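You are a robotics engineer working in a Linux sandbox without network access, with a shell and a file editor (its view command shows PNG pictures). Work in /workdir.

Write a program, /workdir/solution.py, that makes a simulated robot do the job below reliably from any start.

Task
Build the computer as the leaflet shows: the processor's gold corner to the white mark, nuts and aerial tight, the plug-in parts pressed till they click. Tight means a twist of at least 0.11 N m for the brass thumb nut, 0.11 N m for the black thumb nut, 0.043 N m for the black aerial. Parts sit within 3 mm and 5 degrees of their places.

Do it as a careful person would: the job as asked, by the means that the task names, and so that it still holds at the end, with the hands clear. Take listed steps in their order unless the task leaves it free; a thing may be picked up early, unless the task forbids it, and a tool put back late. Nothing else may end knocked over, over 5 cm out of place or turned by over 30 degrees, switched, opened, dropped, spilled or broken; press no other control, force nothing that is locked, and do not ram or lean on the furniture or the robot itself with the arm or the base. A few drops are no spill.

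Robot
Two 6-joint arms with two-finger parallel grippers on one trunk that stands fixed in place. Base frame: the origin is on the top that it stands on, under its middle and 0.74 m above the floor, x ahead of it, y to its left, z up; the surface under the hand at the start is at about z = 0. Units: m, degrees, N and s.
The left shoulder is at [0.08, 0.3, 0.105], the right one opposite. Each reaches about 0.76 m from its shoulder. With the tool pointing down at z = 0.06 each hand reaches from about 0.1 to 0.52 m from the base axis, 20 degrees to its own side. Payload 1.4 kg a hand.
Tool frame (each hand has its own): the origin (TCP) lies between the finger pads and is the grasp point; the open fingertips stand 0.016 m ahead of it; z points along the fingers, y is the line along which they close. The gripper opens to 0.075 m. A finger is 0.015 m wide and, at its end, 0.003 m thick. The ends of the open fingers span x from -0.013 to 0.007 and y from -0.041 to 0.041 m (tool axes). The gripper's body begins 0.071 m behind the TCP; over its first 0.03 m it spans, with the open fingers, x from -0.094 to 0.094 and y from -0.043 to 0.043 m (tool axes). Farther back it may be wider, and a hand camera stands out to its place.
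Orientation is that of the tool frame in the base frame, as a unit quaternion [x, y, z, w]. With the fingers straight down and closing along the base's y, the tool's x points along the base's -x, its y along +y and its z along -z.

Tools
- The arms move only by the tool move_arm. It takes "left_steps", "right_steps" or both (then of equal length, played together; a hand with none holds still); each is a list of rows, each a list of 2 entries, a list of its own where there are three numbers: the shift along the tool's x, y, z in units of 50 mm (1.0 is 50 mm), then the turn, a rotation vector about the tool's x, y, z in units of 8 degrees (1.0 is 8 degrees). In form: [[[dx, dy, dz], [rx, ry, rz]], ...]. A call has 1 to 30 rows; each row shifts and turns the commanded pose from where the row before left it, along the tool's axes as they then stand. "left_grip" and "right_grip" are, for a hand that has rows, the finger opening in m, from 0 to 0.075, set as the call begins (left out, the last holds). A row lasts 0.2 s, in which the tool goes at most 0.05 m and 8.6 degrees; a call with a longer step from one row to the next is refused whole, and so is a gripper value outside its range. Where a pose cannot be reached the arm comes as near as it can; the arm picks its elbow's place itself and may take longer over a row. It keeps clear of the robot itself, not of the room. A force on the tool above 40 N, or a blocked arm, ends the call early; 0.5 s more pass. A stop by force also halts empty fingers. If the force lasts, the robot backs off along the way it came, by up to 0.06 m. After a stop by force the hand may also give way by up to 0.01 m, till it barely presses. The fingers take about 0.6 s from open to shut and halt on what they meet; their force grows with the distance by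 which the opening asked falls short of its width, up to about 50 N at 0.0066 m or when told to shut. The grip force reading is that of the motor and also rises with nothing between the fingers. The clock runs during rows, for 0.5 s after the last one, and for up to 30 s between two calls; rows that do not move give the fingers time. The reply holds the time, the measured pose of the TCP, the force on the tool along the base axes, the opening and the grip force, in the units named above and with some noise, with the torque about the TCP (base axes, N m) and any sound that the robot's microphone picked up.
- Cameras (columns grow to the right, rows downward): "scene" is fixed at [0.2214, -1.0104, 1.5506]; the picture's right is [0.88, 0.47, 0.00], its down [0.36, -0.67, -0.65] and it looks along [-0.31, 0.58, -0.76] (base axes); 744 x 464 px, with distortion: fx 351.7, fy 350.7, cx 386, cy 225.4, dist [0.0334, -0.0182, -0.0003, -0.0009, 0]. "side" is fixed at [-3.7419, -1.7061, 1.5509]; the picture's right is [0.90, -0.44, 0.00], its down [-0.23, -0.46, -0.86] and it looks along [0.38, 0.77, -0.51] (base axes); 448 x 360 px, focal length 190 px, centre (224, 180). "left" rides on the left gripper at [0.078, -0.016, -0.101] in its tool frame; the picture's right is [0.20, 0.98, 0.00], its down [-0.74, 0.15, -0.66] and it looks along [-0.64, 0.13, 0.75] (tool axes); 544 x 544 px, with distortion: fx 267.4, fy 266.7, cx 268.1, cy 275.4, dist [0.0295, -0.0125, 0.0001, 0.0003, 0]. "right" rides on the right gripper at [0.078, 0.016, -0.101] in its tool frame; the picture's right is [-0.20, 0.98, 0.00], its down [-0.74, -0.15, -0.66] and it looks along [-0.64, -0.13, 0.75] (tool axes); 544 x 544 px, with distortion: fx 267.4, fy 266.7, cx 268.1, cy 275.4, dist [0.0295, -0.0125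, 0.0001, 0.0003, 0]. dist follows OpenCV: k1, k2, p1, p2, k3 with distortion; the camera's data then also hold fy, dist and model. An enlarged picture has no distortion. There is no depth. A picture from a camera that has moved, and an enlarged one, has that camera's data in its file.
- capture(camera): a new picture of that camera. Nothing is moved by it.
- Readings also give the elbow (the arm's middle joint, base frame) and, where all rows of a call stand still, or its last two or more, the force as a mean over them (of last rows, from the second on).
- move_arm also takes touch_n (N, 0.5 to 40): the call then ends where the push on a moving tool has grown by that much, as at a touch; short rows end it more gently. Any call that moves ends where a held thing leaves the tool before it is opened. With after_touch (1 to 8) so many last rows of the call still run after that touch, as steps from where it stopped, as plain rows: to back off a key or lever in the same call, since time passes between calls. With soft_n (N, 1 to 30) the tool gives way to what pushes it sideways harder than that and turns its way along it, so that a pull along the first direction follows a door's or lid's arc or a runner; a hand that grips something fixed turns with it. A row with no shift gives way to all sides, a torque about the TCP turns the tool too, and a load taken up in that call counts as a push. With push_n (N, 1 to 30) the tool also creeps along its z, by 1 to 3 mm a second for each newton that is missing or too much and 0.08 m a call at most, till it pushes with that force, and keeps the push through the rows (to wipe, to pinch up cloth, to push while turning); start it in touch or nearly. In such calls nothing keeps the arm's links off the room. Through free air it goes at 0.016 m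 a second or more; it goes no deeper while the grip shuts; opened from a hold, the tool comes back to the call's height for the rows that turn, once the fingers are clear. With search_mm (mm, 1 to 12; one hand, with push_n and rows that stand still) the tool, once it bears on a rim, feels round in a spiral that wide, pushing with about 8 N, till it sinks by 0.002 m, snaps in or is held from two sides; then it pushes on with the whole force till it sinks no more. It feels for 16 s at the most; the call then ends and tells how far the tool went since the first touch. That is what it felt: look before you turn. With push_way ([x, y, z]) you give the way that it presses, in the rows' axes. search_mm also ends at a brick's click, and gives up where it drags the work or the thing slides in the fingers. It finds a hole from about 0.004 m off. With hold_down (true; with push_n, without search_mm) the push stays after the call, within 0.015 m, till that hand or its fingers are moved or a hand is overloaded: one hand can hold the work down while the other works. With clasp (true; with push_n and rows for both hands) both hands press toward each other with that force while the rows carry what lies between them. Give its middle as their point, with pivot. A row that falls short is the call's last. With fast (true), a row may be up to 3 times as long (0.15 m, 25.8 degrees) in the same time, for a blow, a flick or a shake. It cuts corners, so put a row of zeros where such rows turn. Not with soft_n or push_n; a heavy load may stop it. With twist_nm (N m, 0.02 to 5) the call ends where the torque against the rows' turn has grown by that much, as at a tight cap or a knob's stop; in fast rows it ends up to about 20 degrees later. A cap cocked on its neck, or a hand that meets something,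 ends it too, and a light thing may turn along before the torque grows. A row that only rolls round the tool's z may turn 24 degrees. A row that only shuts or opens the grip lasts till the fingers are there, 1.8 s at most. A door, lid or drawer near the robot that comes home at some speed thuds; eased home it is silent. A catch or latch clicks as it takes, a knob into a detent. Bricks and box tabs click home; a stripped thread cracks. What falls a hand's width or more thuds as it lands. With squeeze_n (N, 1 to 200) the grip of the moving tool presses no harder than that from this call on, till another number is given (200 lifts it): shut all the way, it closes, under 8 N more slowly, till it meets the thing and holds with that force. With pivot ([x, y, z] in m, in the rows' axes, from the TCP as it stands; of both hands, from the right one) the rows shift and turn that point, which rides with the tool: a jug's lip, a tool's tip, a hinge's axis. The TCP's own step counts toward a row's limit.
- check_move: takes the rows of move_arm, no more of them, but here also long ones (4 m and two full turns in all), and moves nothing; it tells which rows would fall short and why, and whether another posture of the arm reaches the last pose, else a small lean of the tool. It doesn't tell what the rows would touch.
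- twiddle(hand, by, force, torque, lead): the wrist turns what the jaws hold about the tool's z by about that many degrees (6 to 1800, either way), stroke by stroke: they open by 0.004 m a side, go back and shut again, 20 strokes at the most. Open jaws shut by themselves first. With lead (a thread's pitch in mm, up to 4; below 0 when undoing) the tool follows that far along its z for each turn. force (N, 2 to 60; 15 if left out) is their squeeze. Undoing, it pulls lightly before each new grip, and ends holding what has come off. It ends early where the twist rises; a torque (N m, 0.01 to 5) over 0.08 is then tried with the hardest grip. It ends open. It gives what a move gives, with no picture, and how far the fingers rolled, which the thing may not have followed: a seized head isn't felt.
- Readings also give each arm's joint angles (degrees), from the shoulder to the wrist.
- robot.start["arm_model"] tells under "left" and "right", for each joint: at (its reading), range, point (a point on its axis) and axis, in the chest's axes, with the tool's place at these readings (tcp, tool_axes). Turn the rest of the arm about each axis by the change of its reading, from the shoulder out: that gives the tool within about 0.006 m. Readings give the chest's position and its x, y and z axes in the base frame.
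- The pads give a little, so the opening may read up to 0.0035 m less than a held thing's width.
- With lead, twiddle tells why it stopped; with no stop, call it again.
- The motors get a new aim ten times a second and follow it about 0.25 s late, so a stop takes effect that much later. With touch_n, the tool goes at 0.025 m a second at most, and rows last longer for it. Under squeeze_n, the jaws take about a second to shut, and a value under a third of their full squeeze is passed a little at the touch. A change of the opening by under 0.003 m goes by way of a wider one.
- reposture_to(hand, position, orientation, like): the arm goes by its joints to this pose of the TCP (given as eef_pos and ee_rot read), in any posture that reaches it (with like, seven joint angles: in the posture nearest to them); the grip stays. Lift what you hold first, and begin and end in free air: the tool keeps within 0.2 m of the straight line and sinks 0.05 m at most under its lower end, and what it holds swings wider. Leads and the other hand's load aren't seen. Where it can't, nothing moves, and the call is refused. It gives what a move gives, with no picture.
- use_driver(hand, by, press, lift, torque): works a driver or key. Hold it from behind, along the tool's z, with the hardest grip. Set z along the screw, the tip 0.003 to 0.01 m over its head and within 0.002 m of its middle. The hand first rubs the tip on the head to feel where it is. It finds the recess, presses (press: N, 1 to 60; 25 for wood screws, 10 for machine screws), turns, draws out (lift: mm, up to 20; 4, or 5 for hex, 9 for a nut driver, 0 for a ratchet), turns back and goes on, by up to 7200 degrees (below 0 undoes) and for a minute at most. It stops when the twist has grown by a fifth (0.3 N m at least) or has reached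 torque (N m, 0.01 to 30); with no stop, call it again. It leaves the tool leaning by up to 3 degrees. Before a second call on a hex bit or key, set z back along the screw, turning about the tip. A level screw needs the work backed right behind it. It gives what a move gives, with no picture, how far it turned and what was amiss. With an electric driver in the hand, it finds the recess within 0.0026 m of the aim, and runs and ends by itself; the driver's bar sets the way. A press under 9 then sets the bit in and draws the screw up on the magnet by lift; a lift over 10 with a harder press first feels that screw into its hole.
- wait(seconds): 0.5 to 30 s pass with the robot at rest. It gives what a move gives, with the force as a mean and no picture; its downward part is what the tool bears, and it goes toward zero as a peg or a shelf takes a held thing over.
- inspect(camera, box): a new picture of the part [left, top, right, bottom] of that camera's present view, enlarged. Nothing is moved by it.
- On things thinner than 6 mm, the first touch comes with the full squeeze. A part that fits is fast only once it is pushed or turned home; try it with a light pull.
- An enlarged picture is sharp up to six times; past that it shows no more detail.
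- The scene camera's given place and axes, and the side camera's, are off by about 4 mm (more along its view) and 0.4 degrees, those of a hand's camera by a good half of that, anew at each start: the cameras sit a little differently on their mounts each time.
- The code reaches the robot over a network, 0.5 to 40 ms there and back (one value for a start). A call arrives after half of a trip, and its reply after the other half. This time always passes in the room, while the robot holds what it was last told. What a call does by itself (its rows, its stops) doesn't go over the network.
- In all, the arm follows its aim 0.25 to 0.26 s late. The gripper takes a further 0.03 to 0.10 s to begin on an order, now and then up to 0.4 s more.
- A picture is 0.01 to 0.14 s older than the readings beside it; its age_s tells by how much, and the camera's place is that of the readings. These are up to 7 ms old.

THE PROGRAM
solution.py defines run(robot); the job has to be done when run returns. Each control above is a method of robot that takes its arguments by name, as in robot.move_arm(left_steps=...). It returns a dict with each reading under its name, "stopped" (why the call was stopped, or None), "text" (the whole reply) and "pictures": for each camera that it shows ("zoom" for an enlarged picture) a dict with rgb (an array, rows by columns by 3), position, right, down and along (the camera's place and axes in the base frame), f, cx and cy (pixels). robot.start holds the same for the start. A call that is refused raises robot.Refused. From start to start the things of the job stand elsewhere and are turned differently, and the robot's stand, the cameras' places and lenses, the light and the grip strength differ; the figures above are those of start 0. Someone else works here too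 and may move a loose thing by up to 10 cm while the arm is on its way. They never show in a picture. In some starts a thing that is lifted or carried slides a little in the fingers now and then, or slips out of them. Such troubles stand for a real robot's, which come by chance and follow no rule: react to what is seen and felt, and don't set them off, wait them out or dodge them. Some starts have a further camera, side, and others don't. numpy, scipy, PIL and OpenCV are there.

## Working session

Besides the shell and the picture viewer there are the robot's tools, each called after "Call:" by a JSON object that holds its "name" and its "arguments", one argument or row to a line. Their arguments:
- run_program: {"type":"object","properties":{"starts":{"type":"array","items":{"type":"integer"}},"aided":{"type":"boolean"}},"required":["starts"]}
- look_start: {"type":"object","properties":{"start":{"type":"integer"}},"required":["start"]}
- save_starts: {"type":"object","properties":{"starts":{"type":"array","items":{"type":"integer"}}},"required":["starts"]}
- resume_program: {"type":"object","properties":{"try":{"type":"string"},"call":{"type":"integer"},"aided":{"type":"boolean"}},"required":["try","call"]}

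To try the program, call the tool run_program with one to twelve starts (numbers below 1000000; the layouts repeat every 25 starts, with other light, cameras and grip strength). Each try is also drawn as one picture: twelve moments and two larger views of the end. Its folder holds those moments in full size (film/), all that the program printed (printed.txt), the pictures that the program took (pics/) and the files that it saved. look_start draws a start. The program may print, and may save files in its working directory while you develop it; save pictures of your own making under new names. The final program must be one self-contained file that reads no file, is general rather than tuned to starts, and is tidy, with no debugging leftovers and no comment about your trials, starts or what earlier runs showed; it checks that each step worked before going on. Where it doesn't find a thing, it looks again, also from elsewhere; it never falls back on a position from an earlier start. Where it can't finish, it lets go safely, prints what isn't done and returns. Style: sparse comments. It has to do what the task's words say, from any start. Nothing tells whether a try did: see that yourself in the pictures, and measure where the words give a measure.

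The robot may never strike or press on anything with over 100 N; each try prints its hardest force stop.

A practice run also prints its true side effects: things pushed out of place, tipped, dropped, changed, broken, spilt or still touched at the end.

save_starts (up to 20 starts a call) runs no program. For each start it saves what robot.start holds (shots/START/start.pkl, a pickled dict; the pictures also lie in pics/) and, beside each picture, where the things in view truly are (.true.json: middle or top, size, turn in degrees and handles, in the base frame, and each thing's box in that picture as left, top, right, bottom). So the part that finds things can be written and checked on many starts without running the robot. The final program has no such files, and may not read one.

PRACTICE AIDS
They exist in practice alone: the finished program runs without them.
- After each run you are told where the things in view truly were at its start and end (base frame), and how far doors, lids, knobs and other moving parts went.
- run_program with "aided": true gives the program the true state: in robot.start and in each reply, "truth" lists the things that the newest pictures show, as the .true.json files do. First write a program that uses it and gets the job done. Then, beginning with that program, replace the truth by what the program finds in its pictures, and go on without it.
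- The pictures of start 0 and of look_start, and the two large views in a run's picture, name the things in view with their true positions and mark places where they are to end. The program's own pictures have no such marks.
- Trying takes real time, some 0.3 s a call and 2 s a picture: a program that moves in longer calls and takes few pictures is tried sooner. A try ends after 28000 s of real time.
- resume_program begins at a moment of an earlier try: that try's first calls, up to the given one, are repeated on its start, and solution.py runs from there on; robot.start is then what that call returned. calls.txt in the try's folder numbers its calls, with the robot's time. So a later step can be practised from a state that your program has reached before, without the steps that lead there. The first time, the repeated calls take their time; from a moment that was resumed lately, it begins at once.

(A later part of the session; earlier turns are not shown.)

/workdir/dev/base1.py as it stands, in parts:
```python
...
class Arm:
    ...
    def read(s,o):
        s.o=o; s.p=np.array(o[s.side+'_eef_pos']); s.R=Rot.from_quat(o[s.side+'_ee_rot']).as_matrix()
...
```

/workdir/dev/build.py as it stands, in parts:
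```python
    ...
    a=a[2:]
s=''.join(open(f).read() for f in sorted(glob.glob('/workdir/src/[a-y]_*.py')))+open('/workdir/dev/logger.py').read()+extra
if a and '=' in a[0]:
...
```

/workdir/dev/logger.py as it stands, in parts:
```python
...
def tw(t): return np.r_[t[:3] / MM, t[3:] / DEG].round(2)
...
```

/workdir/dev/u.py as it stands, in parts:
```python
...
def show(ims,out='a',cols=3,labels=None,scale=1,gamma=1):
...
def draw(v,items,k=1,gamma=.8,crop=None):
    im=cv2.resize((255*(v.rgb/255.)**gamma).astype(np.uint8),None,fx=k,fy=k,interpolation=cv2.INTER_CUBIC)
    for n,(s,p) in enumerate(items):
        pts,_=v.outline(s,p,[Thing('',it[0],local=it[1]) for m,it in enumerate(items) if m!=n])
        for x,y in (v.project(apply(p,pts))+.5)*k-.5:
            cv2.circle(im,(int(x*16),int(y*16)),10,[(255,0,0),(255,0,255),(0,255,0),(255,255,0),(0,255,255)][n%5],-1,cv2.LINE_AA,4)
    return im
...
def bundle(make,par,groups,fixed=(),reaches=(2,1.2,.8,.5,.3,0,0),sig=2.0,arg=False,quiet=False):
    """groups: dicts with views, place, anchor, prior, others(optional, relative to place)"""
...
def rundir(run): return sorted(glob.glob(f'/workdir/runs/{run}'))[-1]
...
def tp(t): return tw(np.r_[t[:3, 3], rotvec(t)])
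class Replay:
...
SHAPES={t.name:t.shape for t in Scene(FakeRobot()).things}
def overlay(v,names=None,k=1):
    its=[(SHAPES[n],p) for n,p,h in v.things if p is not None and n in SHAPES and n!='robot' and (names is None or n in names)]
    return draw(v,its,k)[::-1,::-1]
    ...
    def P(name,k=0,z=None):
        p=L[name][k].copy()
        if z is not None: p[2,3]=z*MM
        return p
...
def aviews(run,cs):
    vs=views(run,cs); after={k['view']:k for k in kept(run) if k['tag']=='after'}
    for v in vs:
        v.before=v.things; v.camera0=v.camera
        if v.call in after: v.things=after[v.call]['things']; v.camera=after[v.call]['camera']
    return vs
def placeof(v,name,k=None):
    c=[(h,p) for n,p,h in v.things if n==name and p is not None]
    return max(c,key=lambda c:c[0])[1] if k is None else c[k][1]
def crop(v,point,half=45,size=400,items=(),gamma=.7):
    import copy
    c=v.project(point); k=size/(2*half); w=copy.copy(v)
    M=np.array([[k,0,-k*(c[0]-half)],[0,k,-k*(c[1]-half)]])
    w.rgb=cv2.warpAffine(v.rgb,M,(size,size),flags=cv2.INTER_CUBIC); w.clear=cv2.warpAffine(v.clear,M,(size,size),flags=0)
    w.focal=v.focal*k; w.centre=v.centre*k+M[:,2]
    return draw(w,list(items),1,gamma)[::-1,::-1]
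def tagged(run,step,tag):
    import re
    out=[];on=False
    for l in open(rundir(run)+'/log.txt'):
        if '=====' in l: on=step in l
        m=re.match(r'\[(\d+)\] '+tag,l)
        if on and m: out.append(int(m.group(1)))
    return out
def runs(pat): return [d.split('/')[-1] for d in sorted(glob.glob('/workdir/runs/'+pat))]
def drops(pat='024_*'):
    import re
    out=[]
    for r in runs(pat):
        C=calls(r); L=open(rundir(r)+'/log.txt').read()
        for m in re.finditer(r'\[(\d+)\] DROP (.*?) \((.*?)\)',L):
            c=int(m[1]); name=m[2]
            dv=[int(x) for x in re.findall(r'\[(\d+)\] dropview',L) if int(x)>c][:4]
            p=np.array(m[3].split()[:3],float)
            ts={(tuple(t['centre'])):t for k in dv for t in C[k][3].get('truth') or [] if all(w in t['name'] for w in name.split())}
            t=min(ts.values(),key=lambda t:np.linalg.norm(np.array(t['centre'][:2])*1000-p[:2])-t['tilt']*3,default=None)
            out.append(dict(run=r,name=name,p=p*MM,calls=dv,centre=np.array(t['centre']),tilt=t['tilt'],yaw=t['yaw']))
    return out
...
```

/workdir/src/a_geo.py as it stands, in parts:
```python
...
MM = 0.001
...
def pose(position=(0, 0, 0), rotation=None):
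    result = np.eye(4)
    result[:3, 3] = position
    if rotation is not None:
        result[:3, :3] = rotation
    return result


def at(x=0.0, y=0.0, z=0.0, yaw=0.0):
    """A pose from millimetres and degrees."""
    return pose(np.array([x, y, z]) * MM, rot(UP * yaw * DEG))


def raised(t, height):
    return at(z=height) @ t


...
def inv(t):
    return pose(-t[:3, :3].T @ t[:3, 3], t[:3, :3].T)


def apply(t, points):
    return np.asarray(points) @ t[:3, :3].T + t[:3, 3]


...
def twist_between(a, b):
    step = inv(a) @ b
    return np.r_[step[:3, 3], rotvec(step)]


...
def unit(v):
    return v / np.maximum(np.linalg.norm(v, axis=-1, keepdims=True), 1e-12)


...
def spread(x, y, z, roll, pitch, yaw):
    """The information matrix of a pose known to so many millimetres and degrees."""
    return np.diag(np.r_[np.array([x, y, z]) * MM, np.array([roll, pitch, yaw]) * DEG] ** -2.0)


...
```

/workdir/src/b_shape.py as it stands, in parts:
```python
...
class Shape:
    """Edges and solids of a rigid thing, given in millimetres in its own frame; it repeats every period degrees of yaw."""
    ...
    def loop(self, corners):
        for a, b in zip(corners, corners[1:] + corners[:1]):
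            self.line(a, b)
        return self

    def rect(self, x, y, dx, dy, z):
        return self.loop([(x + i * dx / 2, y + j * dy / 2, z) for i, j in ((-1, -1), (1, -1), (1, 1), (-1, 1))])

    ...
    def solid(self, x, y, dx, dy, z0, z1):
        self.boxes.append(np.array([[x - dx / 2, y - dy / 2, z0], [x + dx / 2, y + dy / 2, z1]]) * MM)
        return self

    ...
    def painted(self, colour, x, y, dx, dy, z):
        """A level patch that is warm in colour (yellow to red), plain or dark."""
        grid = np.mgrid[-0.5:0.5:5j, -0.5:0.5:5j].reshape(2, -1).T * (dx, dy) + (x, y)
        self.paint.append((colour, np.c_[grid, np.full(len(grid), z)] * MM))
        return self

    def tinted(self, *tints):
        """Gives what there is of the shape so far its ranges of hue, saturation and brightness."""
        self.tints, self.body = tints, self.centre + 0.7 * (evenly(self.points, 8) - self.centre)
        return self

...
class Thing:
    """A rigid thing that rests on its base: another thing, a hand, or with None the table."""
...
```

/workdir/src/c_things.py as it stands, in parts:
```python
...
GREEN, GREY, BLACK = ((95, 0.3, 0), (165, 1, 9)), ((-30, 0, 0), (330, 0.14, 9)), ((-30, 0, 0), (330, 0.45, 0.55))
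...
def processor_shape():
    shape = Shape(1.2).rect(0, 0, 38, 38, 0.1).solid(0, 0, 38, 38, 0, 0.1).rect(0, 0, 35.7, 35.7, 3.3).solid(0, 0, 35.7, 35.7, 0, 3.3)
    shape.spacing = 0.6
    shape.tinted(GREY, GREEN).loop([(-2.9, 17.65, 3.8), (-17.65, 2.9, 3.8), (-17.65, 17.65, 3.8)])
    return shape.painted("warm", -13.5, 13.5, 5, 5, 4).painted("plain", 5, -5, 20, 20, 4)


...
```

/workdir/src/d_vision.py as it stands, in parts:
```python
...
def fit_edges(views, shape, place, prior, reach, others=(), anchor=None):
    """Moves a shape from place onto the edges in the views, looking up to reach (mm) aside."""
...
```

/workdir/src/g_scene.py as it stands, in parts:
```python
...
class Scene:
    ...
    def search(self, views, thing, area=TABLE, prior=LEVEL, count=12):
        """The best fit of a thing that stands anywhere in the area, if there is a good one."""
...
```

```bash
cd /workdir; ./py <<'E'
from u import *
ims=[]
for r in ('035_start100','035_start101','035_start107'):
    a=tagged(r,'processor','spot')[0]; b=tagged(r,'processor','held')[1]; c=tagged(r,'processor','check')[0]
    vs=aviews(r,[a,b,c])
    for v in vs:
        print(r,v.call,[ (t['centre'],t['size'],t['foot_top_z']) for t in v.truth if 'processor' in t['name']], tp(placeof(v,'processor')))
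    ims+=[overlay(v,['processor','main board']) for v in vs]
show(ims,cols=3)
E
```

```text
035_start100 647 [([0.291, 0.465, 0.018], [0.038, 0.038, 0.004], [0.016, 0.02])] [297.36 467.5   14.53   0.02  -0.13  68.63]
035_start100 663 [([0.349, 0.082, 0.036], [0.038, 0.038, 0.004], [0.034, 0.039])] [355.19  82.37  32.64   0.17  -0.04  -0.13]
035_start100 681 [([0.35, 0.082, 0.027], [0.038, 0.038, 0.004], [0.025, 0.029])] [355.56  82.08  24.38   0.5   -0.54  -0.54]
035_start101 343 [([0.356, 0.468, 0.018], [0.038, 0.038, 0.004], [0.016, 0.02])] [359.88 469.5   14.95  -0.1   -0.14 115.16]
035_start101 359 [([0.349, 0.083, 0.037], [0.038, 0.038, 0.004], [0.034, 0.039])] [353.37  83.09  33.27  -0.18  -0.29  -0.32]
035_start101 401 [([0.35, 0.083, 0.027], [0.038, 0.038, 0.004], [0.025, 0.029])] [355.    83.92  22.8    0.81  -1.43   0.67]
035_start107 365 [([0.429, 0.43, 0.018], [0.038, 0.038, 0.004], [0.016, 0.02])] [436.55 429.68  14.83  -0.04  -0.03  98.15]
035_start107 381 [([0.349, 0.083, 0.035], [0.038, 0.038, 0.004], [0.032, 0.038])] [355.41  83.37  31.26   0.04  -0.01  -0.74]
035_start107 423 [([0.35, 0.083, 0.027], [0.038, 0.038, 0.004], [0.025, 0.029])] [356.38  83.11  22.75  -1.16  -1.23  -1.21]
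```

View /workdir/tmp/a.png

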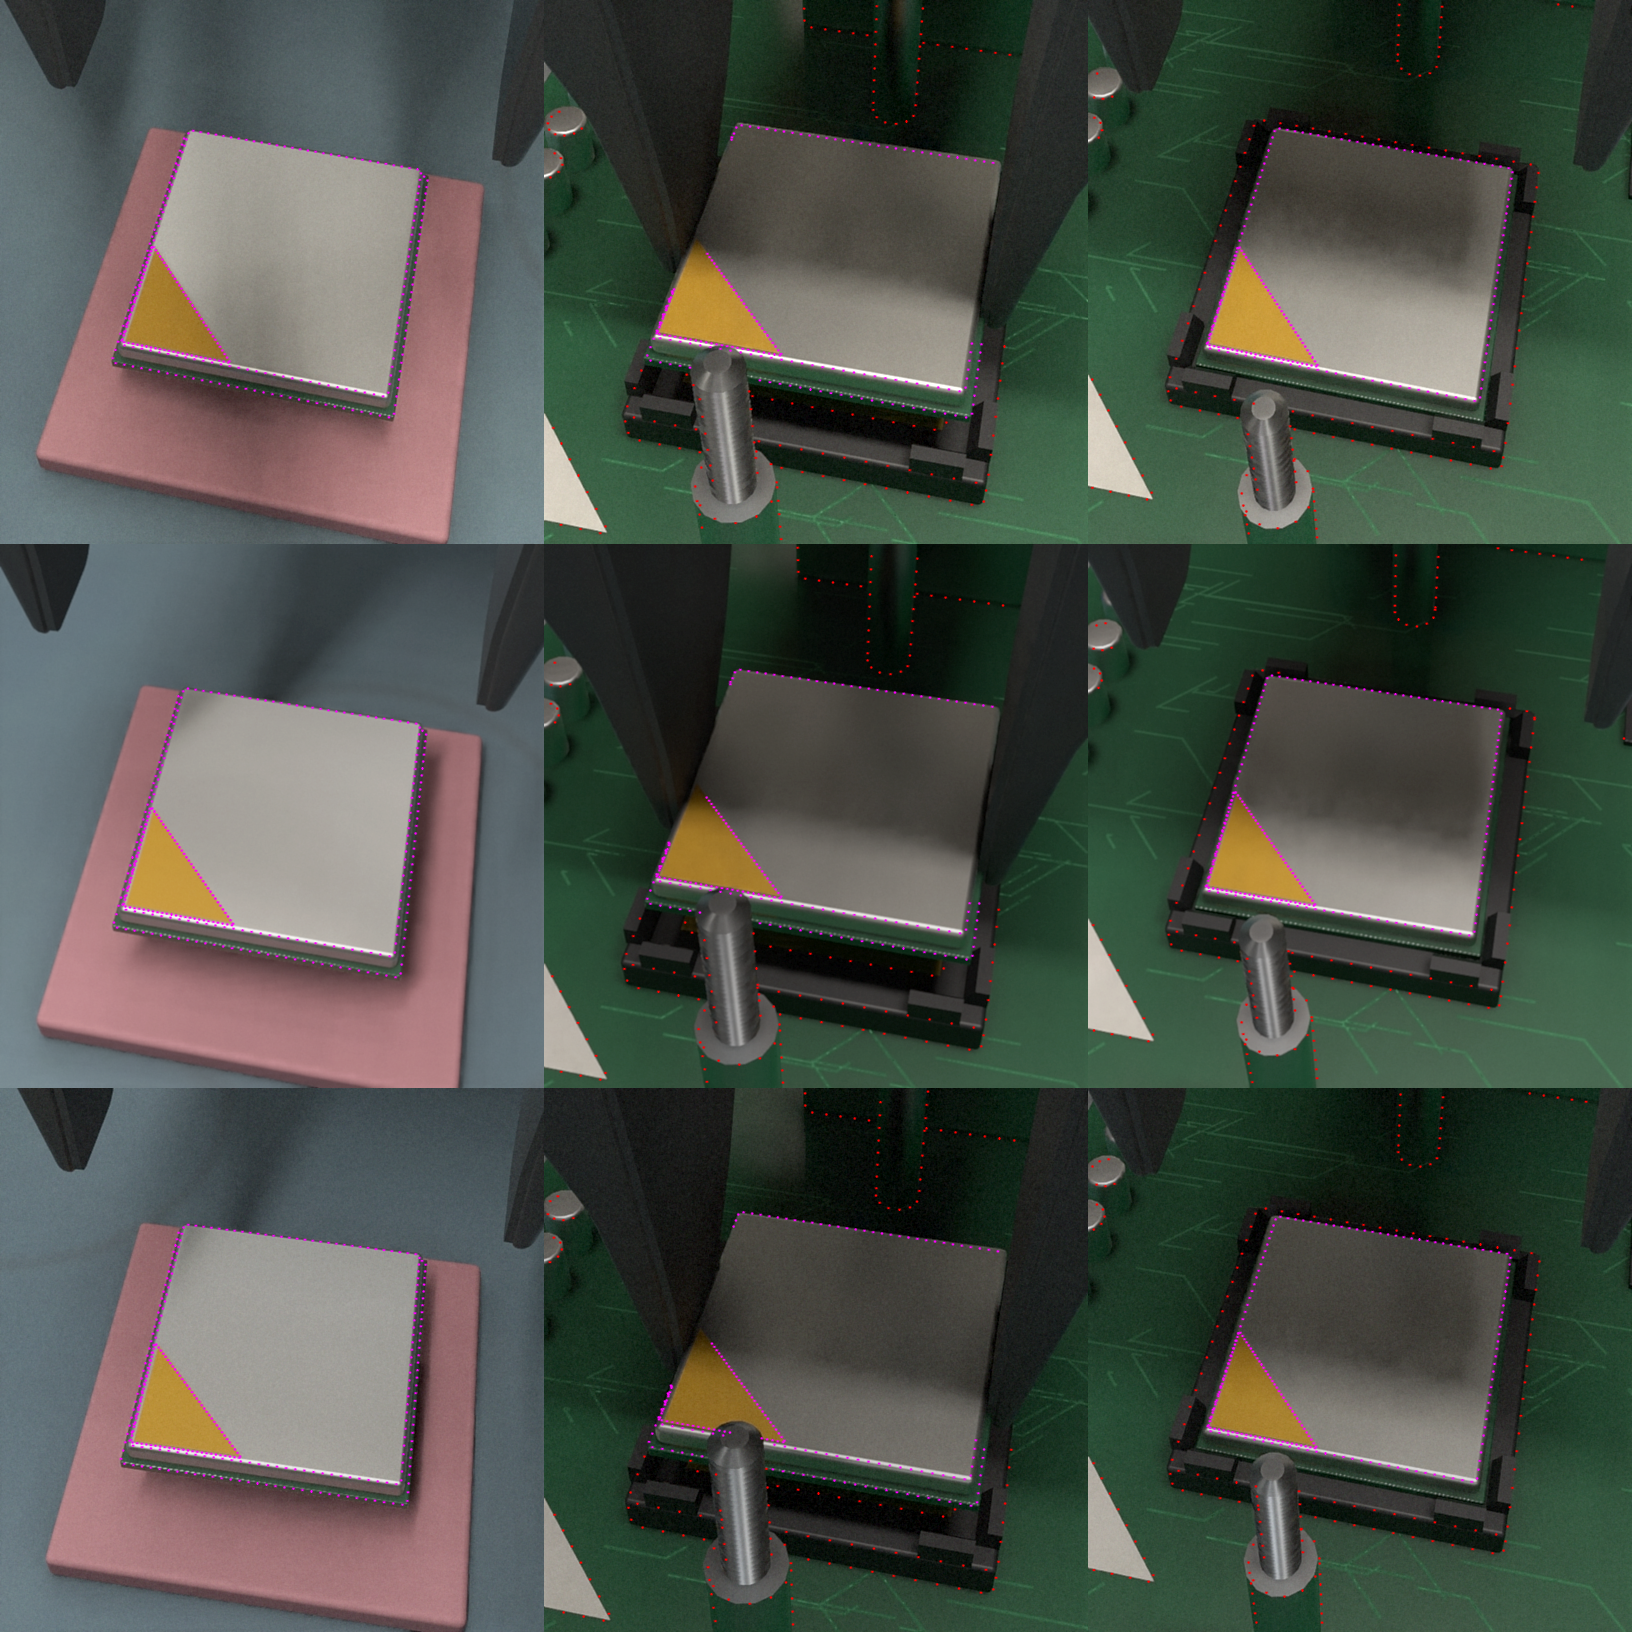

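```bash
cd /workdir; cat > dev/b_cpu.py <<'E'
from u import *
import re
def seated():
    G=[]
    for r in runs('022_*')+runs('035_*')+runs('020_*'):
        L=open(rundir(r)+'/log.txt').read()
        for m in re.finditer(r'\[(\d+)\] check processor.*\n.*TRUE  \((\d+) (\d+) 27\)',L):
            c=int(m[1]); vs=aviews(r,[c-1,c]); B=placeof(vs[1],'main board'); P=B@at(0,28,5.4)
            G.append(dict(views=[vs[1]],wide=vs[0],board=B,place=P,anchor=P,prior=spread(.5,.5,.15,.1,.1,1),others=[(SHAPES['main board'],raised(B,-1))],run=r))
    return G
def blocked():
    G=[]
    for r in runs('022_*')+runs('035_*')+runs('020_*'):
        a=tagged(r,'processor','spot')
        if a:
            v=aviews(r,a[:1])[0]; P=placeof(v,'processor'); ray=unit(P[:3,3]-v.camera[:3,3]); P=pose(ray*(0.016-P[2,3])/ray[2])@P
            if fit_edges([v],SHAPES['processor'],P,spread(2,2,2,.3,.3,2),2).merit>.4: G.append(dict(views=[v],place=P,anchor=P,prior=spread(5,5,1.5,.3,.3,2),run=r))
    return G
E
./py <<'E'
from b_cpu import *
G=seated(); H=blocked(); print(len(G),len(H))
ims=[]
for g in (G[10],G[13],G[16],H[10],H[13],H[16]):
    v=g['views'][0]; ims.append(crop(v,apply(g['place'],np.array([-16,-16,2])*MM),45,540))
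show(ims)
E
```

```text
31 31
```

View /workdir/tmp/a.png

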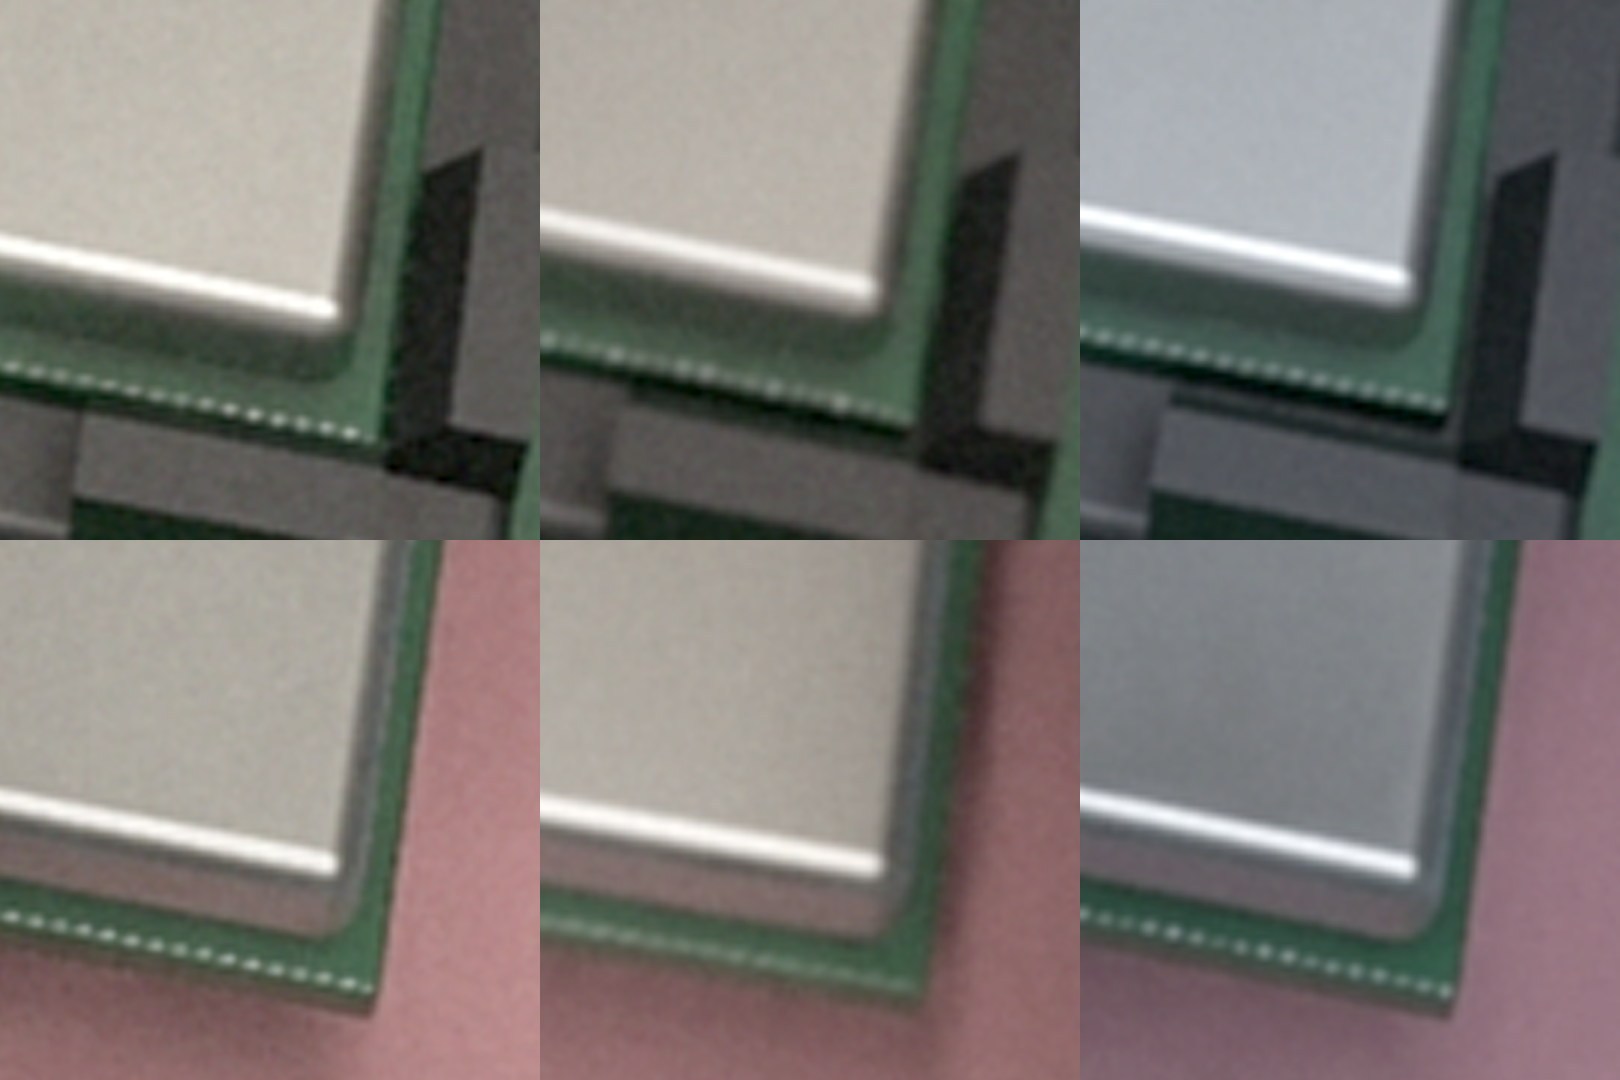

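```bash
cd /workdir; ./py <<'E'
from b_cpu import *
G=seated(); H=blocked()
def make(p):
    s=Shape(1.2); s.fractions=lambda L:(np.arange(24)+.5)/24
    s.rect(0,0,38,38,p['t']).solid(0,0,38,38,0,p['t']).rect(0,0,p['w'],p['w'],p['h']).solid(0,0,p['w'],p['w'],0,p['h']).rect(0,0,p['wb'],p['wb'],p['t']+.05)
    return s.loop([(-p['a'],p['b'],p['z']),(-p['b'],p['a'],p['z']),(-p['b'],p['b'],p['z'])])
for sets in (G+H,):
    par=bundle(make,dict(t=1.0,w=35.3,h=3.7,wb=36,a=2.9,b=17.5,z=4.1),sets,reaches=(.8,.5,.3,.3,0,0,0))
print(np.array([tw(twist_between(g['anchor'],g['place'])) for g in G]).mean(0),np.array([tw(twist_between(g['anchor'],g['place'])) for g in G]).std(0))
print(np.array([tw(twist_between(g['anchor'],g['place'])) for g in H]).mean(0),np.array([tw(twist_between(g['anchor'],g['place'])) for g in H]).std(0))
for S in (SHAPES['processor'],make(par)):
    for sets in (G,H):
        F=[fit_edges(g['views'],S,g['anchor'],spread(3,3,3,.1,.1,1),3,[Thing('',a,local=b) for a,b in g.get('others',())]) for g in sets]
        d=np.array([tw(twist_between(g['anchor'],f.place)) for g,f in zip(sets,F)]); print(d.mean(0),d.std(0),np.mean([f.merit for f in F]),np.min([f.merit for f in F]))
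E
```

```text
t=1.50, w=35.37, h=4.09, wb=36.00(±2.0), a=2.60, b=17.36, z=4.41
share [0.84 0.92 0.94 0.88 0.87 0.88 0.89 0.93 0.87 0.91 0.92 0.9  0.84 0.92 0.92 0.87 0.93 0.88 0.85 0.89 0.88 0.92 0.9  0.83 0.94 0.91 0.93 0.92 0.87 0.92] rms 0.52
[ 0.168  0.415  0.002  0.013 -0.108  0.091] [0.168 0.202 0.055 0.014 0.023 0.36 ]
[-0.205  0.071 -0.147 -0.263 -0.026 -0.169] [0.415 0.067 0.801 0.086 0.16  0.048]
[ 0.441  0.043  0.312  0.028 -0.046  0.008] [0.924 0.442 1.447 0.023 0.116 0.375] 0.5937551206215846 0.49466666666666664
[ 0.685  0.121 -0.816  0.009 -0.006 -0.018] [0.375 0.075 0.714 0.018 0.046 0.059] 0.5955053763440861 0.472
[-0.024  0.326  0.254  0.004 -0.087  0.001] [0.657 0.397 0.945 0.023 0.059 0.362] 0.49795852930130874 0.4144827586206896
[ 0.028  0.08  -0.626 -0.055 -0.068 -0.025] [0.47  0.066 0.879 0.025 0.059 0.084] 0.5594722658624129 0.4164948453608248
```

```bash
cd /workdir; ./py <<'E'
from b_cpu import *
def make(p):
    s=Shape(1.2)
    s.rect(0,0,38,38,p['t']).solid(0,0,38,38,0,p['t']).rect(0,0,p['w'],p['w'],p['h']).solid(0,0,p['w'],p['w'],0,p['h'])
    s.spacing=.6
    return s.loop([(-p['a'],p['b'],p['z']),(-p['b'],p['a'],p['z']),(-p['b'],p['b'],p['z'])])
S=make(dict(t=1.5,w=35.37,h=4.09,a=2.6,b=17.36,z=4.41))
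ims=[]
for r in runs('035_*')+runs('022_start4*'):
    b=tagged(r,'processor','held')[1]; v=aviews(r,[b])[0]; P=placeof(v,'processor'); B=placeof(v,'main board')
    f=fit_edges([v],S,P,spread(3,1,3,1,2,1),2,[Thing('',SHAPES['main board'],local=B)])
    tool=v.camera@inv(v.mount)
    L=[l for l in open(rundir(r)+'/log.txt') if ' press ' in l and b<int(l[1:l.index(']')])<tagged(r,'processor','check')[0]]
    A=np.array([re.search(r'\((.*?)\)',l)[1].split() for l in L],float)
    print(r,round(f.merit,2),tw(twist_between(P,f.place)),'tip in part',(apply(inv(f.place)@tool,[0,0,.0155])/MM).round(1),'range',A.min(0),A.max(0),'last',A[-1])
    ims.append(draw(v,[(S,f.place)])[::-1,::-1])
show(ims[:6])
E
```

```text
035_start100 0.7 [-0.48  0.06  0.1  -0.75 -1.26 -0.37] tip in part [ 0.8 -0.2 -0.2] range [ 0.14  0.71 -0.56] [0.24 0.91 0.32] last [0.2  0.71 0.32]
035_start101 0.68 [-0.3   0.09 -0.42 -0.6  -0.78 -0.27] tip in part [-0.6 -0.3 -0.8] range [-1.86 -1.31  0.75] [2.17 1.59 1.99] last [ 0.02 -0.14  1.99]
035_start102 0.62 [-0.68 -0.    0.37 -1.04 -1.17 -0.54] tip in part [ 1.  -0.2 -0. ] range [-2.57 -1.16  0.7 ] [2.22 2.1  1.87] last [-0.2  -0.24  1.4 ]
035_start103 0.75 [-0.74  0.08  0.25  0.17 -0.8   0.08] tip in part [ 0.3 -0.2 -2.7] range [-2.56 -0.74  2.46] [1.91 1.68 3.22] last [ 0.16 -0.03  3.22]
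035_start104 0.66 [-0.19  0.07 -0.58 -0.05 -1.1   0.21] tip in part [-0.1 -0.3 -0.5] range [-1.54 -1.16  1.33] [2.27 1.86 2.19] last [-0.14 -0.3   2.17]
035_start105 0.68 [-0.11  0.04 -0.67 -0.33 -1.2   0.05] tip in part [ 0.5 -0.3  0. ] range [-1.98 -1.45  1.  ] [2.2  2.16 2.01] last [ 0.07 -0.24  2.  ]
035_start106 0.69 [-0.54  0.14  0.18 -0.24 -1.26 -0.08] tip in part [ 0.2 -0.3 -1.3] range [-2.13 -1.51  0.62] [2.92 1.56 2.23] last [ 0.3  -0.53  1.42]
035_start107 0.69 [-0.64 -0.19 -0.07 -1.04 -1.05  0.17] tip in part [-0.1 -0.2 -0.8] range [-1.68 -1.47  0.33] [2.62 2.43 1.51] last [-0.42  0.37  0.8 ]
035_start108 0.71 [-0.59  0.14  0.05  0.09 -0.91  0.08] tip in part [ 0.7 -0.3 -0.4] range [-2.47 -1.14  2.35] [2.11 2.52 3.07] last [-0.31 -0.56  2.94]
035_start109 0.68 [-0.63  0.1   0.23  0.21 -1.07  0.06] tip in part [ 1.  -0.2 -1. ] range [-1.84 -1.6   0.85] [2.41 1.82 1.71] last [-0.36  0.42  1.54]
035_start110 0.68 [-0.45  0.08  0.09 -0.97 -1.31 -0.48] tip in part [ 0.4 -0.2 -0.8] range [-2.26 -1.19 -0.28] [2.44 0.95 2.17] last [ 0.   -0.31  0.82]
035_start111 0.64 [-0.72  0.06  0.42 -0.05 -1.2  -0.05] tip in part [ 1.2 -0.1 -0.5] range [ 0.01 -0.29 -0.47] [1.   0.31 0.23] last [0.03 0.27 0.05]
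022_start40 0.68 [-0.1   0.12  0.14  0.16 -1.    0.17] tip in part [ 0.3 -0.2 -1.2] range [-2.15 -1.39  0.49] [2.31 1.85 1.59] last [-0.3  -0.24  1.59]
022_start42 0.7 [ 0.32  0.23 -0.47  0.31 -1.12  0.37] tip in part [-0.5 -0.3 -0.9] range [-1.85 -1.33  1.78] [2.1  1.67 2.3 ] last [-0.2  -0.13  2.3 ]
022_start44 0.65 [-0.21  0.07  0.28 -0.14 -0.77  0.04] tip in part [-0.5 -0.3 -0.5] range [-0.4  -0.2  -0.79] [1.02 0.63 0.4 ] last [-0.4 -0.2  0.4]
022_start46 0.67 [ 0.08  0.02 -0.   -0.81 -1.37 -0.24] tip in part [-0.1 -0.3 -0.6] range [-1.72 -1.27  0.59] [2.19 1.65 1.5 ] last [-0.14 -0.28  1.5 ]
022_start48 0.69 [ 0.09 -0.04 -0.01 -2.15 -1.23  0.01] tip in part [-0.2 -0.1 -2. ] range [-2.38 -1.03  0.87] [2.19 1.36 2.16] last [ 0.18 -0.36  2.16]
```

View /workdir/tmp/a.png

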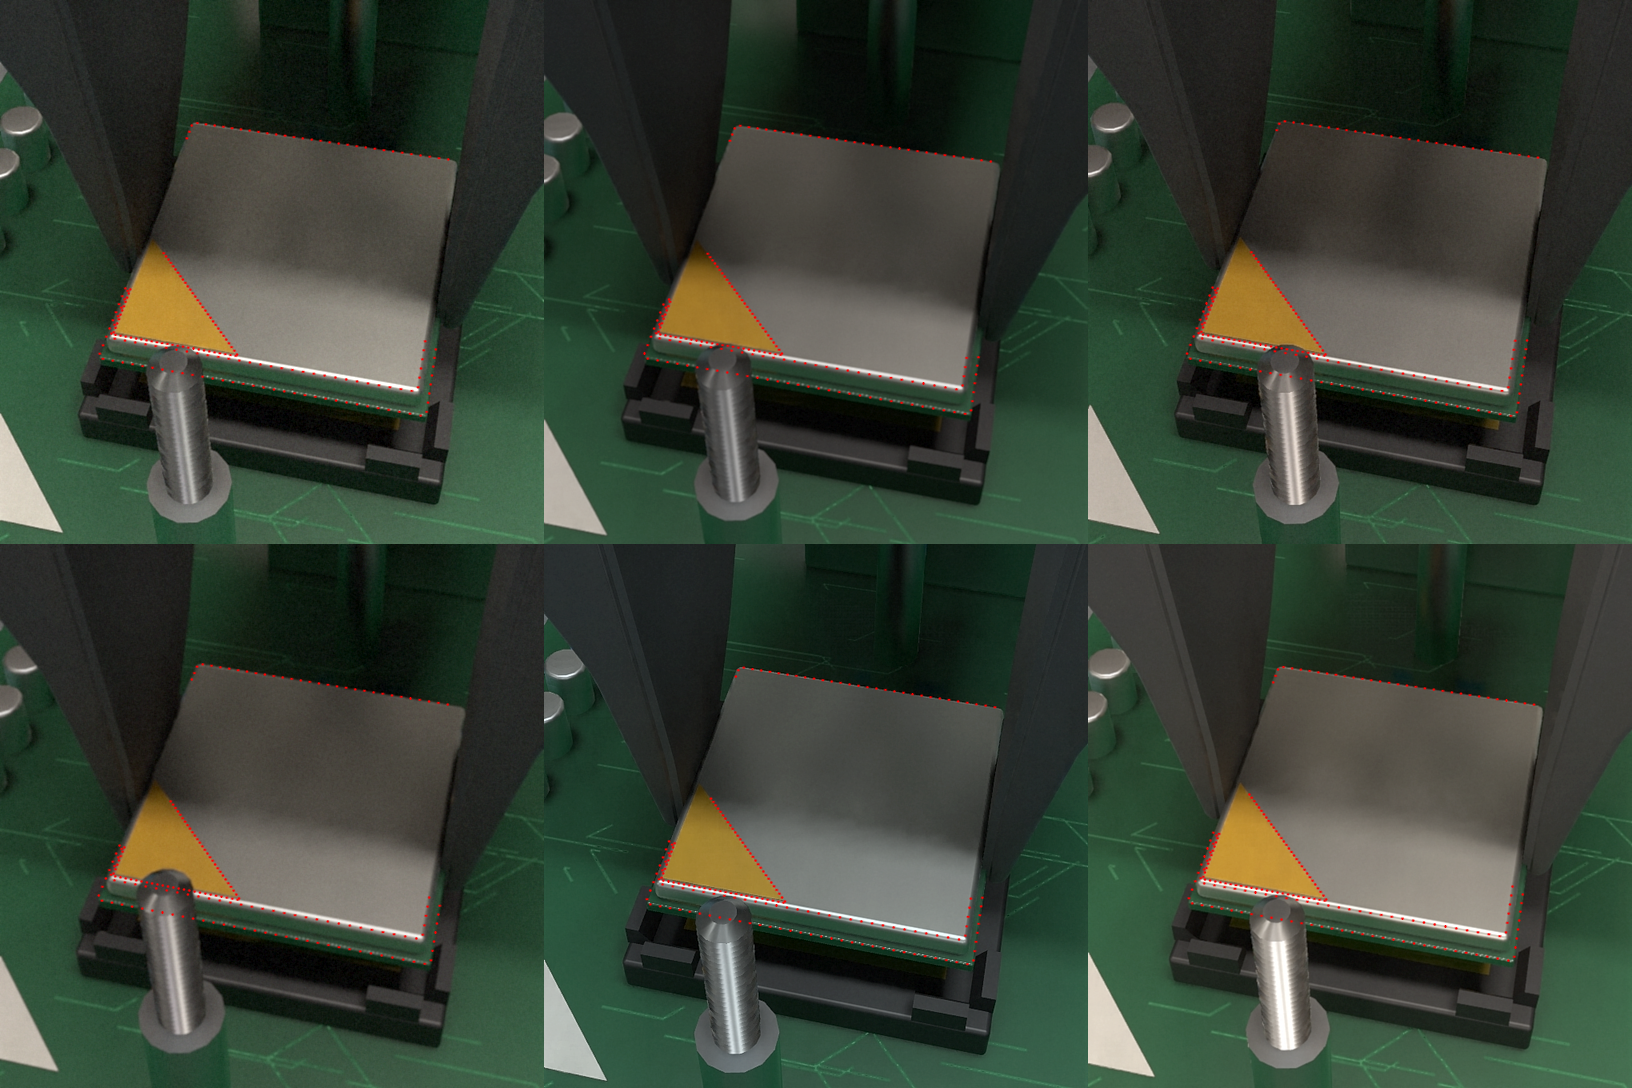

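```bash
cd /workdir; ./py <<'E'
from b_cpu import *
def make(p):
    s=Shape(1.2)
    s.rect(0,0,38,38,p['t']).solid(0,0,38,38,0,p['t']).rect(0,0,p['w'],p['w'],p['h']).solid(0,0,p['w'],p['w'],0,p['h'])
    s.spacing=.6
    return s.loop([(-p['a'],p['b'],p['z']),(-p['b'],p['a'],p['z']),(-p['b'],p['b'],p['z'])])
S=make(dict(t=1.5,w=35.37,h=4.09,a=2.6,b=17.36,z=4.41))
E=[]
for r in runs('035_*')+runs('022_start4*'):
  for b in tagged(r,'processor','held')[1::2]:
    try: w,v=aviews(r,[b-1,b])
    except: continue
    P=placeof(v,'processor'); B=placeof(v,'main board')
    f=fit_edges([v],S,P,spread(3,1,3,1,2,1),2,[Thing('',SHAPES['main board'],local=B)])
    try: tc=[t for t in v.truth if 'processor' in t['name']][0]; tb=[t for t in w.truth if 'main board' in t['name']][0]
    except: continue
    true=np.r_[(np.array(tc['centre'])-tb['centre'])[:2]/MM,tc['centre'][2]/MM-19.6]
    c=lambda P:apply(inv(B)@P,[0,0,.002])/MM
    E.append(np.r_[c(P)-true,c(f.place)-true]); print(r,b,'board',np.array(tb['centre'][:2])/MM,tb['yaw'],'true',true,'err old',E[-1][:3].round(1),'new',E[-1][3:].round(1),'tilt',tc['tilt'],tp(inv(B)@f.place)[3:])
print(np.mean(E,0),np.std(E,0))
E
```

```text
035_start100 663 board [351.  54.] -90.0 true [-2.  28.  16.4] err old [ 2.3  0.2 -1. ] new [ 1.8  0.3 -0.9] tilt 1 [-0.6  -1.06 -0.07]
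035_start101 359 board [350.  55.] -90.0 true [-1.  28.  17.4] err old [ 1.2 -0.1 -0.9] new [ 0.9 -0.  -1.3] tilt 1 [-0.64 -0.78 -0.29]
035_start102 346 board [350.  56.] -90.0 true [-2.  29.  16.4] err old [ 2.4  0.4 -1.5] new [ 1.6  0.4 -1.2] tilt 1 [-0.99 -1.01 -0.34]
035_start102 421 board [350.  56.] -90.0 true [-4.  28.  17.4] err old [ 3.4  1.5 -1.9] new [ 1.7  1.2 -0.6] tilt 2 [0.01 1.04 0.24]
035_start102 472 board [350.  56.] -90.0 true [-3.  28.  16.4] err old [ 2.1  1.2 -2. ] new [ 0.8  1.  -1.2] tilt 1 [-0.25  0.5  -0.36]
035_start103 517 board [351.  56.] -90.0 true [-2.  27.  16.4] err old [ 1.7  0.8 -1. ] new [ 1.   0.9 -0.8] tilt 0 [ 0.23 -1.17  0.08]
035_start103 595 board [351.  56.] -90.0 true [-2.  27.  18.4] err old [ 2.7  0.9 -1.4] new [ 1.2  0.6 -0.3] tilt 2 [-0.14  0.5   0.11]
035_start103 671 board [351.  56.] -90.0 true [-3.  27.  17.4] err old [ 2.2  1.5 -1.7] new [ 0.9  1.4 -0.9] tilt 2 [0.11 0.67 0.21]
035_start104 325 board [351.  55.] -90.0 true [-1.  28.  15.4] err old [ 1.8  0.4 -0.2] new [ 1.5  0.5 -0.8] tilt 0 [ 0.14 -1.06  0.17]
035_start105 318 board [350.  55.] -90.0 true [-2.  29.  16.4] err old [ 2.2 -0.3 -0.4] new [ 2.1 -0.3 -1.1] tilt 0 [-0.39 -1.04  0.12]
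035_start106 533 board [351.  55.] -90.0 true [-3.  28.  15.4] err old [ 2.2  0.  -1.4] new [ 1.6  0.2 -1.2] tilt 1 [-0.39 -0.93 -0.14]
035_start107 381 board [351.  55.] -90.0 true [-2.  28.  15.4] err old [ 2.5  0.6 -0.9] new [ 1.8  0.5 -1. ] tilt 1 [-0.94 -0.79  0.13]
035_start108 397 board [350.  55.] -90.0 true [-2.  27.  14.4] err old [1.7 0.9 0.5] new [1.1 1.  0.5] tilt 0 [ 0.24 -1.04 -0.05]
035_start108 536 board [350.  55.] -90.0 true [-1.  29.  24.4] err old [ 0.4  0.4 -0.3] new [-0.1  0.5 -0.5] tilt 0 [-0.51 -0.98 -0.12]
035_start109 393 board [349.  56.] -90.0 true [-2.  28.  17.4] err old [ 1.7  0.6 -1.3] new [ 1.   0.7 -1.1] tilt 0 [ 0.09 -0.98 -0.11]
035_start110 462 board [350.  56.] -90.0 true [-2.  26.  16.4] err old [ 1.3  1.2 -0.5] new [ 0.8  1.3 -0.4] tilt 1 [-0.7  -1.12 -0.52]
035_start111 398 board [350.  55.] -90.0 true [-2.  28.  16.4] err old [ 1.7  1.  -1. ] new [ 1.   1.1 -0.6] tilt 1 [ 0.06 -1.03  0.01]
022_start40 580 board [351.  54.] -90.0 true [-1.  30.  16.4] err old [ 1.2 -0.3 -1. ] new [ 1.1 -0.1 -0.8] tilt 1 [ 0.6  -0.91  0.13]
022_start42 429 board [351.  54.] -90.0 true [-2.  28.  14.4] err old [ 1.6  0.3 -0.7] new [ 1.8  0.5 -1.1] tilt 1 [ 0.75 -1.02  0.49]
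022_start44 309 board [350.  55.] -90.0 true [-1.  29.  17.4] err old [ 1.   0.7 -1.3] new [ 0.8  0.8 -1. ] tilt 1 [ 0.06 -0.46  0.16]
022_start46 322 board [350.  54.] -90.0 true [-2.  29.  15.4] err old [ 0.8 -0.1 -0.6] new [ 0.8 -0.  -0.6] tilt 0 [-0.35 -1.01 -0.51]
022_start48 334 board [351.  54.] -90.0 true [-1.  29.  16.4] err old [ 0.6 -0.2 -0.9] new [ 0.6 -0.2 -0.9] tilt 2 [-1.46 -1.05  0.27]
022_start48 399 board [351.  54.] -90.0 true [-2.  28.  16.4] err old [ 1.6 -0.4 -1.2] new [ 1.2 -0.2 -0.5] tilt 1 [-1.22 -1.11  0.41]
[ 1.751  0.492 -0.983  1.175  0.527 -0.796] [0.696 0.565 0.551 0.493 0.507 0.394]
```

```bash
cd /workdir; cat >> dev/b_cpu.py <<'E'
def helds():
    G=[]
    for r in runs('035_*')+runs('022_*')+runs('020_*'):
        for b in tagged(r,'processor','held')[1:2]:
            w,v=aviews(r,[b-1,b]); P=placeof(v,'processor'); B=placeof(v,'main board')
            tc=[t for t in v.truth if 'processor' in t['name']][0]; tb=[t for t in w.truth if 'main board' in t['name']][0]
            true=np.r_[(np.array(tc['centre'])-tb['centre'])[:2]/MM+.3,tc['centre'][2]/MM-19.6-2]
            P=pose(apply(B,true*MM),P[:3,:3])
            G.append(dict(views=[v],place=P,anchor=P,prior=spread(.5,.5,.5,.3,.3,1),others=[(SHAPES['main board'],B)],run=r))
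    return G
E
./py <<'E'
from b_cpu import *
G=seated(); H=blocked(); K=helds()
def make(p,fixed=True):
    s=Shape(1.2)
    if fixed: s.fractions=lambda L:(np.arange(24)+.5)/24
    s.rect(0,0,p['s'],p['s'],p['t']).solid(0,0,p['s'],p['s'],0,p['t']).rect(0,0,p['w'],p['w'],p['h']).solid(0,0,p['w'],p['w'],0,p['h'])
    s.spacing=.6
    return s.loop([(-p['a'],p['b'],p['z']),(-p['b'],p['a'],p['z']),(-p['b'],p['b'],p['z'])])
p0=dict(s=38,t=1.5,w=35.37,h=4.09,a=2.6,b=17.36,z=4.41)
for g in K+G+H: g['place']=fit_edges(g['views'],make(p0,False),g['anchor'],g['prior']/4,2,[Thing('',a,local=b) for a,b in g.get('others',())]).place
par=bundle(make,dict(p0),K+G+H,reaches=(.5,.3,.3,0,0,0))
for S in (SHAPES['processor'],make(p0,False),make(par,False)):
    for name,sets in (('seat',G),('block',H),('held',K)):
        F=[fit_edges(g['views'],S,g['anchor'],spread(2,2,2,.1,.1,1),4,[Thing('',a,local=b) for a,b in g.get('others',())]) for g in sets]
        d=np.array([tw(twist_between(g['anchor'],f.place)) for g,f in zip(sets,F)]); print(name,d.mean(0).round(2),d.std(0).round(2),np.mean([f.merit for f in F]).round(2),np.min([f.merit for f in F]).round(2))
E
```

```text
s=37.85, t=1.68, w=35.37, h=4.50, a=2.60(±2.0), b=17.36(±2.0), z=4.41(±2.0)
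share [0.89 0.91 0.87 0.9  0.92 0.91 0.96 0.91 0.91 0.93 0.91 0.9  0.82 0.91 0.92 0.92 0.93 0.93 0.93 0.93 0.91 0.92 0.86 0.91 0.89 0.9  0.89 0.86 0.93 0.91] rms 0.37
seat [ 0.32 -0.01  0.5   0.03 -0.03 -0.01] [0.94 0.44 1.49 0.02 0.12 0.39] 0.59 0.45
block [ 0.68  0.12 -0.81  0.01 -0.01 -0.02] [0.37 0.07 0.71 0.02 0.05 0.06] 0.59 0.47
held [ 0.67 -0.19  0.1  -0.02 -0.06  0.13] [1.1  0.67 1.14 0.03 0.06 0.34] 0.64 0.5
seat [ 0.13  0.43  0.08  0.01 -0.12  0.04] [0.22 0.21 0.22 0.01 0.03 0.36] 0.56 0.46
block [ 0.03  0.06 -0.64 -0.09 -0.09 -0.05] [0.44 0.07 0.83 0.03 0.06 0.08] 0.63 0.46
held [-0.04  0.11  0.21 -0.01 -0.06  0.07] [0.65 0.43 0.71 0.02 0.05 0.28] 0.63 0.56
seat [ 0.87  0.4  -1.28 -0.02 -0.03 -0.12] [0.65 0.21 0.88 0.01 0.02 0.37] 0.58 0.46
block [ 0.14  0.   -1.09 -0.05 -0.03  0.01] [0.45 0.14 0.73 0.03 0.08 0.04] 0.66 0.51
held [ 0.39  0.08 -0.6  -0.01 -0.01  0.11] [0.84 0.51 0.85 0.02 0.03 0.3 ] 0.62 0.53
```

```bash
cd /workdir; python - <<'E'
import sys; sys.path.insert(0,'/workdir/dev'); from ed import *
sub('''    shape = Shape(1.2).rect(0, 0, 38, 38, 0.1).solid(0, 0, 38, 38, 0, 0.1).rect(0, 0, 35.7, 35.7, 3.3).solid(0, 0, 35.7, 35.7, 0, 3.3)
    shape.spacing = 0.6
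    shape.tinted(GREY, GREEN).loop([(-2.9, 17.65, 3.8), (-17.65, 2.9, 3.8), (-17.65, 17.65, 3.8)])
    return shape.painted("warm", -13.5, 13.5, 5, 5, 4).painted("plain", 5, -5, 20, 20, 4)''','''    shape = Shape(1.2).rect(0, 0, 38, 38, 1.5).solid(0, 0, 38, 38, 0, 1.5).rect(0, 0, 35.4, 35.4, 4.1).solid(0, 0, 35.4, 35.4, 0, 4.1)
    shape.spacing = 0.6
    shape.tinted(GREY, GREEN).loop([(-2.6, 17.35, 4.4), (-17.35, 2.6, 4.4), (-17.35, 17.35, 4.4)])
    return shape.painted("warm", -13.5, 13.5, 5, 5, 4.4).painted("plain", 5, -5, 20, 20, 4.4)''')
E
./py <<'E'
from b_cpu import *
G=seated(); H=blocked(); K=helds(); S=SHAPES['processor']
for name,sets in (('seat',G),('block',H),('held',K)):
  R=[]
  for off in (-2,0,2):
    F=[]
    for g in sets:
        ray=unit(g['anchor'][:3,3]-g['views'][0].camera[:3,3]); P=pose(ray*off*MM)@g['anchor']
        F.append(fit_edges(g['views'],S,P,spread(8,8,1.2,.1,.1,4) if name=='block' else spread(1,.3,1,.1,.1,.3),12 if name=='block' else 4,[Thing('',a,local=b) for a,b in g.get('others',())]))
    d=np.array([tw(twist_between(g['anchor'],f.place)) for g,f in zip(sets,F)]); R.append(d[:,2]); print(name,off,d.mean(0).round(2),d.std(0).round(2),np.mean([f.merit for f in F]).round(2),np.min([f.merit for f in F]).round(2))
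  print((R[0]-R[2]).round(1))
E
```

```text
seat -2 [ 0.12  0.42  0.09  0.   -0.09  0.01] [0.21 0.2  0.2  0.02 0.03 0.31] 0.55 0.45
seat 0 [ 0.17  0.43 -0.    0.   -0.11  0.02] [0.21 0.2  0.18 0.02 0.02 0.33] 0.56 0.46
seat 2 [ 0.27  0.44 -0.2   0.   -0.12  0.02] [0.32 0.21 0.44 0.03 0.04 0.31] 0.56 0.46
[0.3 0.2 0.1 0.2 0.2 0.2 0.2 0.2 1.4 0.2 0.1 0.2 2.4 0.2 0.2 0.2 0.2 0.3 0.2 0.2 0.2 0.2 0.2 0.2 0.1 0.2 0.2 0.1 0.2 0.2 0.2]
block -2 [ 0.11  0.05 -0.82 -0.1  -0.11 -0.02] [0.41 0.07 0.77 0.02 0.05 0.06] 0.64 0.48
block 0 [ 0.15  0.05 -0.89 -0.09 -0.12 -0.  ] [0.4  0.07 0.75 0.02 0.04 0.06] 0.65 0.48
block 2 [ 0.19  0.05 -0.97 -0.09 -0.13  0.01] [0.39 0.07 0.73 0.02 0.04 0.05] 0.66 0.47
[0.2 0.2 0.1 0.1 0.1 0.1 0.1 0.1 0.1 0.1 0.1 0.1 0.1 0.1 0.1 0.1 0.1 0.1 0.1 0.1 0.7 0.2 0.2 0.2 0.2 0.1 0.1 0.3 0.5 0.1 0.2]
held -2 [-0.1   0.07  0.29 -0.02 -0.02  0.06] [0.65 0.41 0.71 0.03 0.06 0.24] 0.62 0.51
held 0 [ 0.01  0.11  0.14 -0.02 -0.06  0.06] [0.63 0.4  0.68 0.03 0.06 0.23] 0.62 0.54
held 2 [ 0.13  0.15 -0.02 -0.02 -0.09  0.05] [0.58 0.41 0.65 0.02 0.06 0.15] 0.63 0.48
[0.2 0.4 0.3 0.3 0.2 0.2 0.2 0.2 0.3 0.2 0.6 0.2 0.2 0.2 0.5 0.3 0.1 0.2 0.2 0.2 0.2 1.2 0.1 0.2 0.2 0.2 0.3 0.8 0.2 0.6 0.2]
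```

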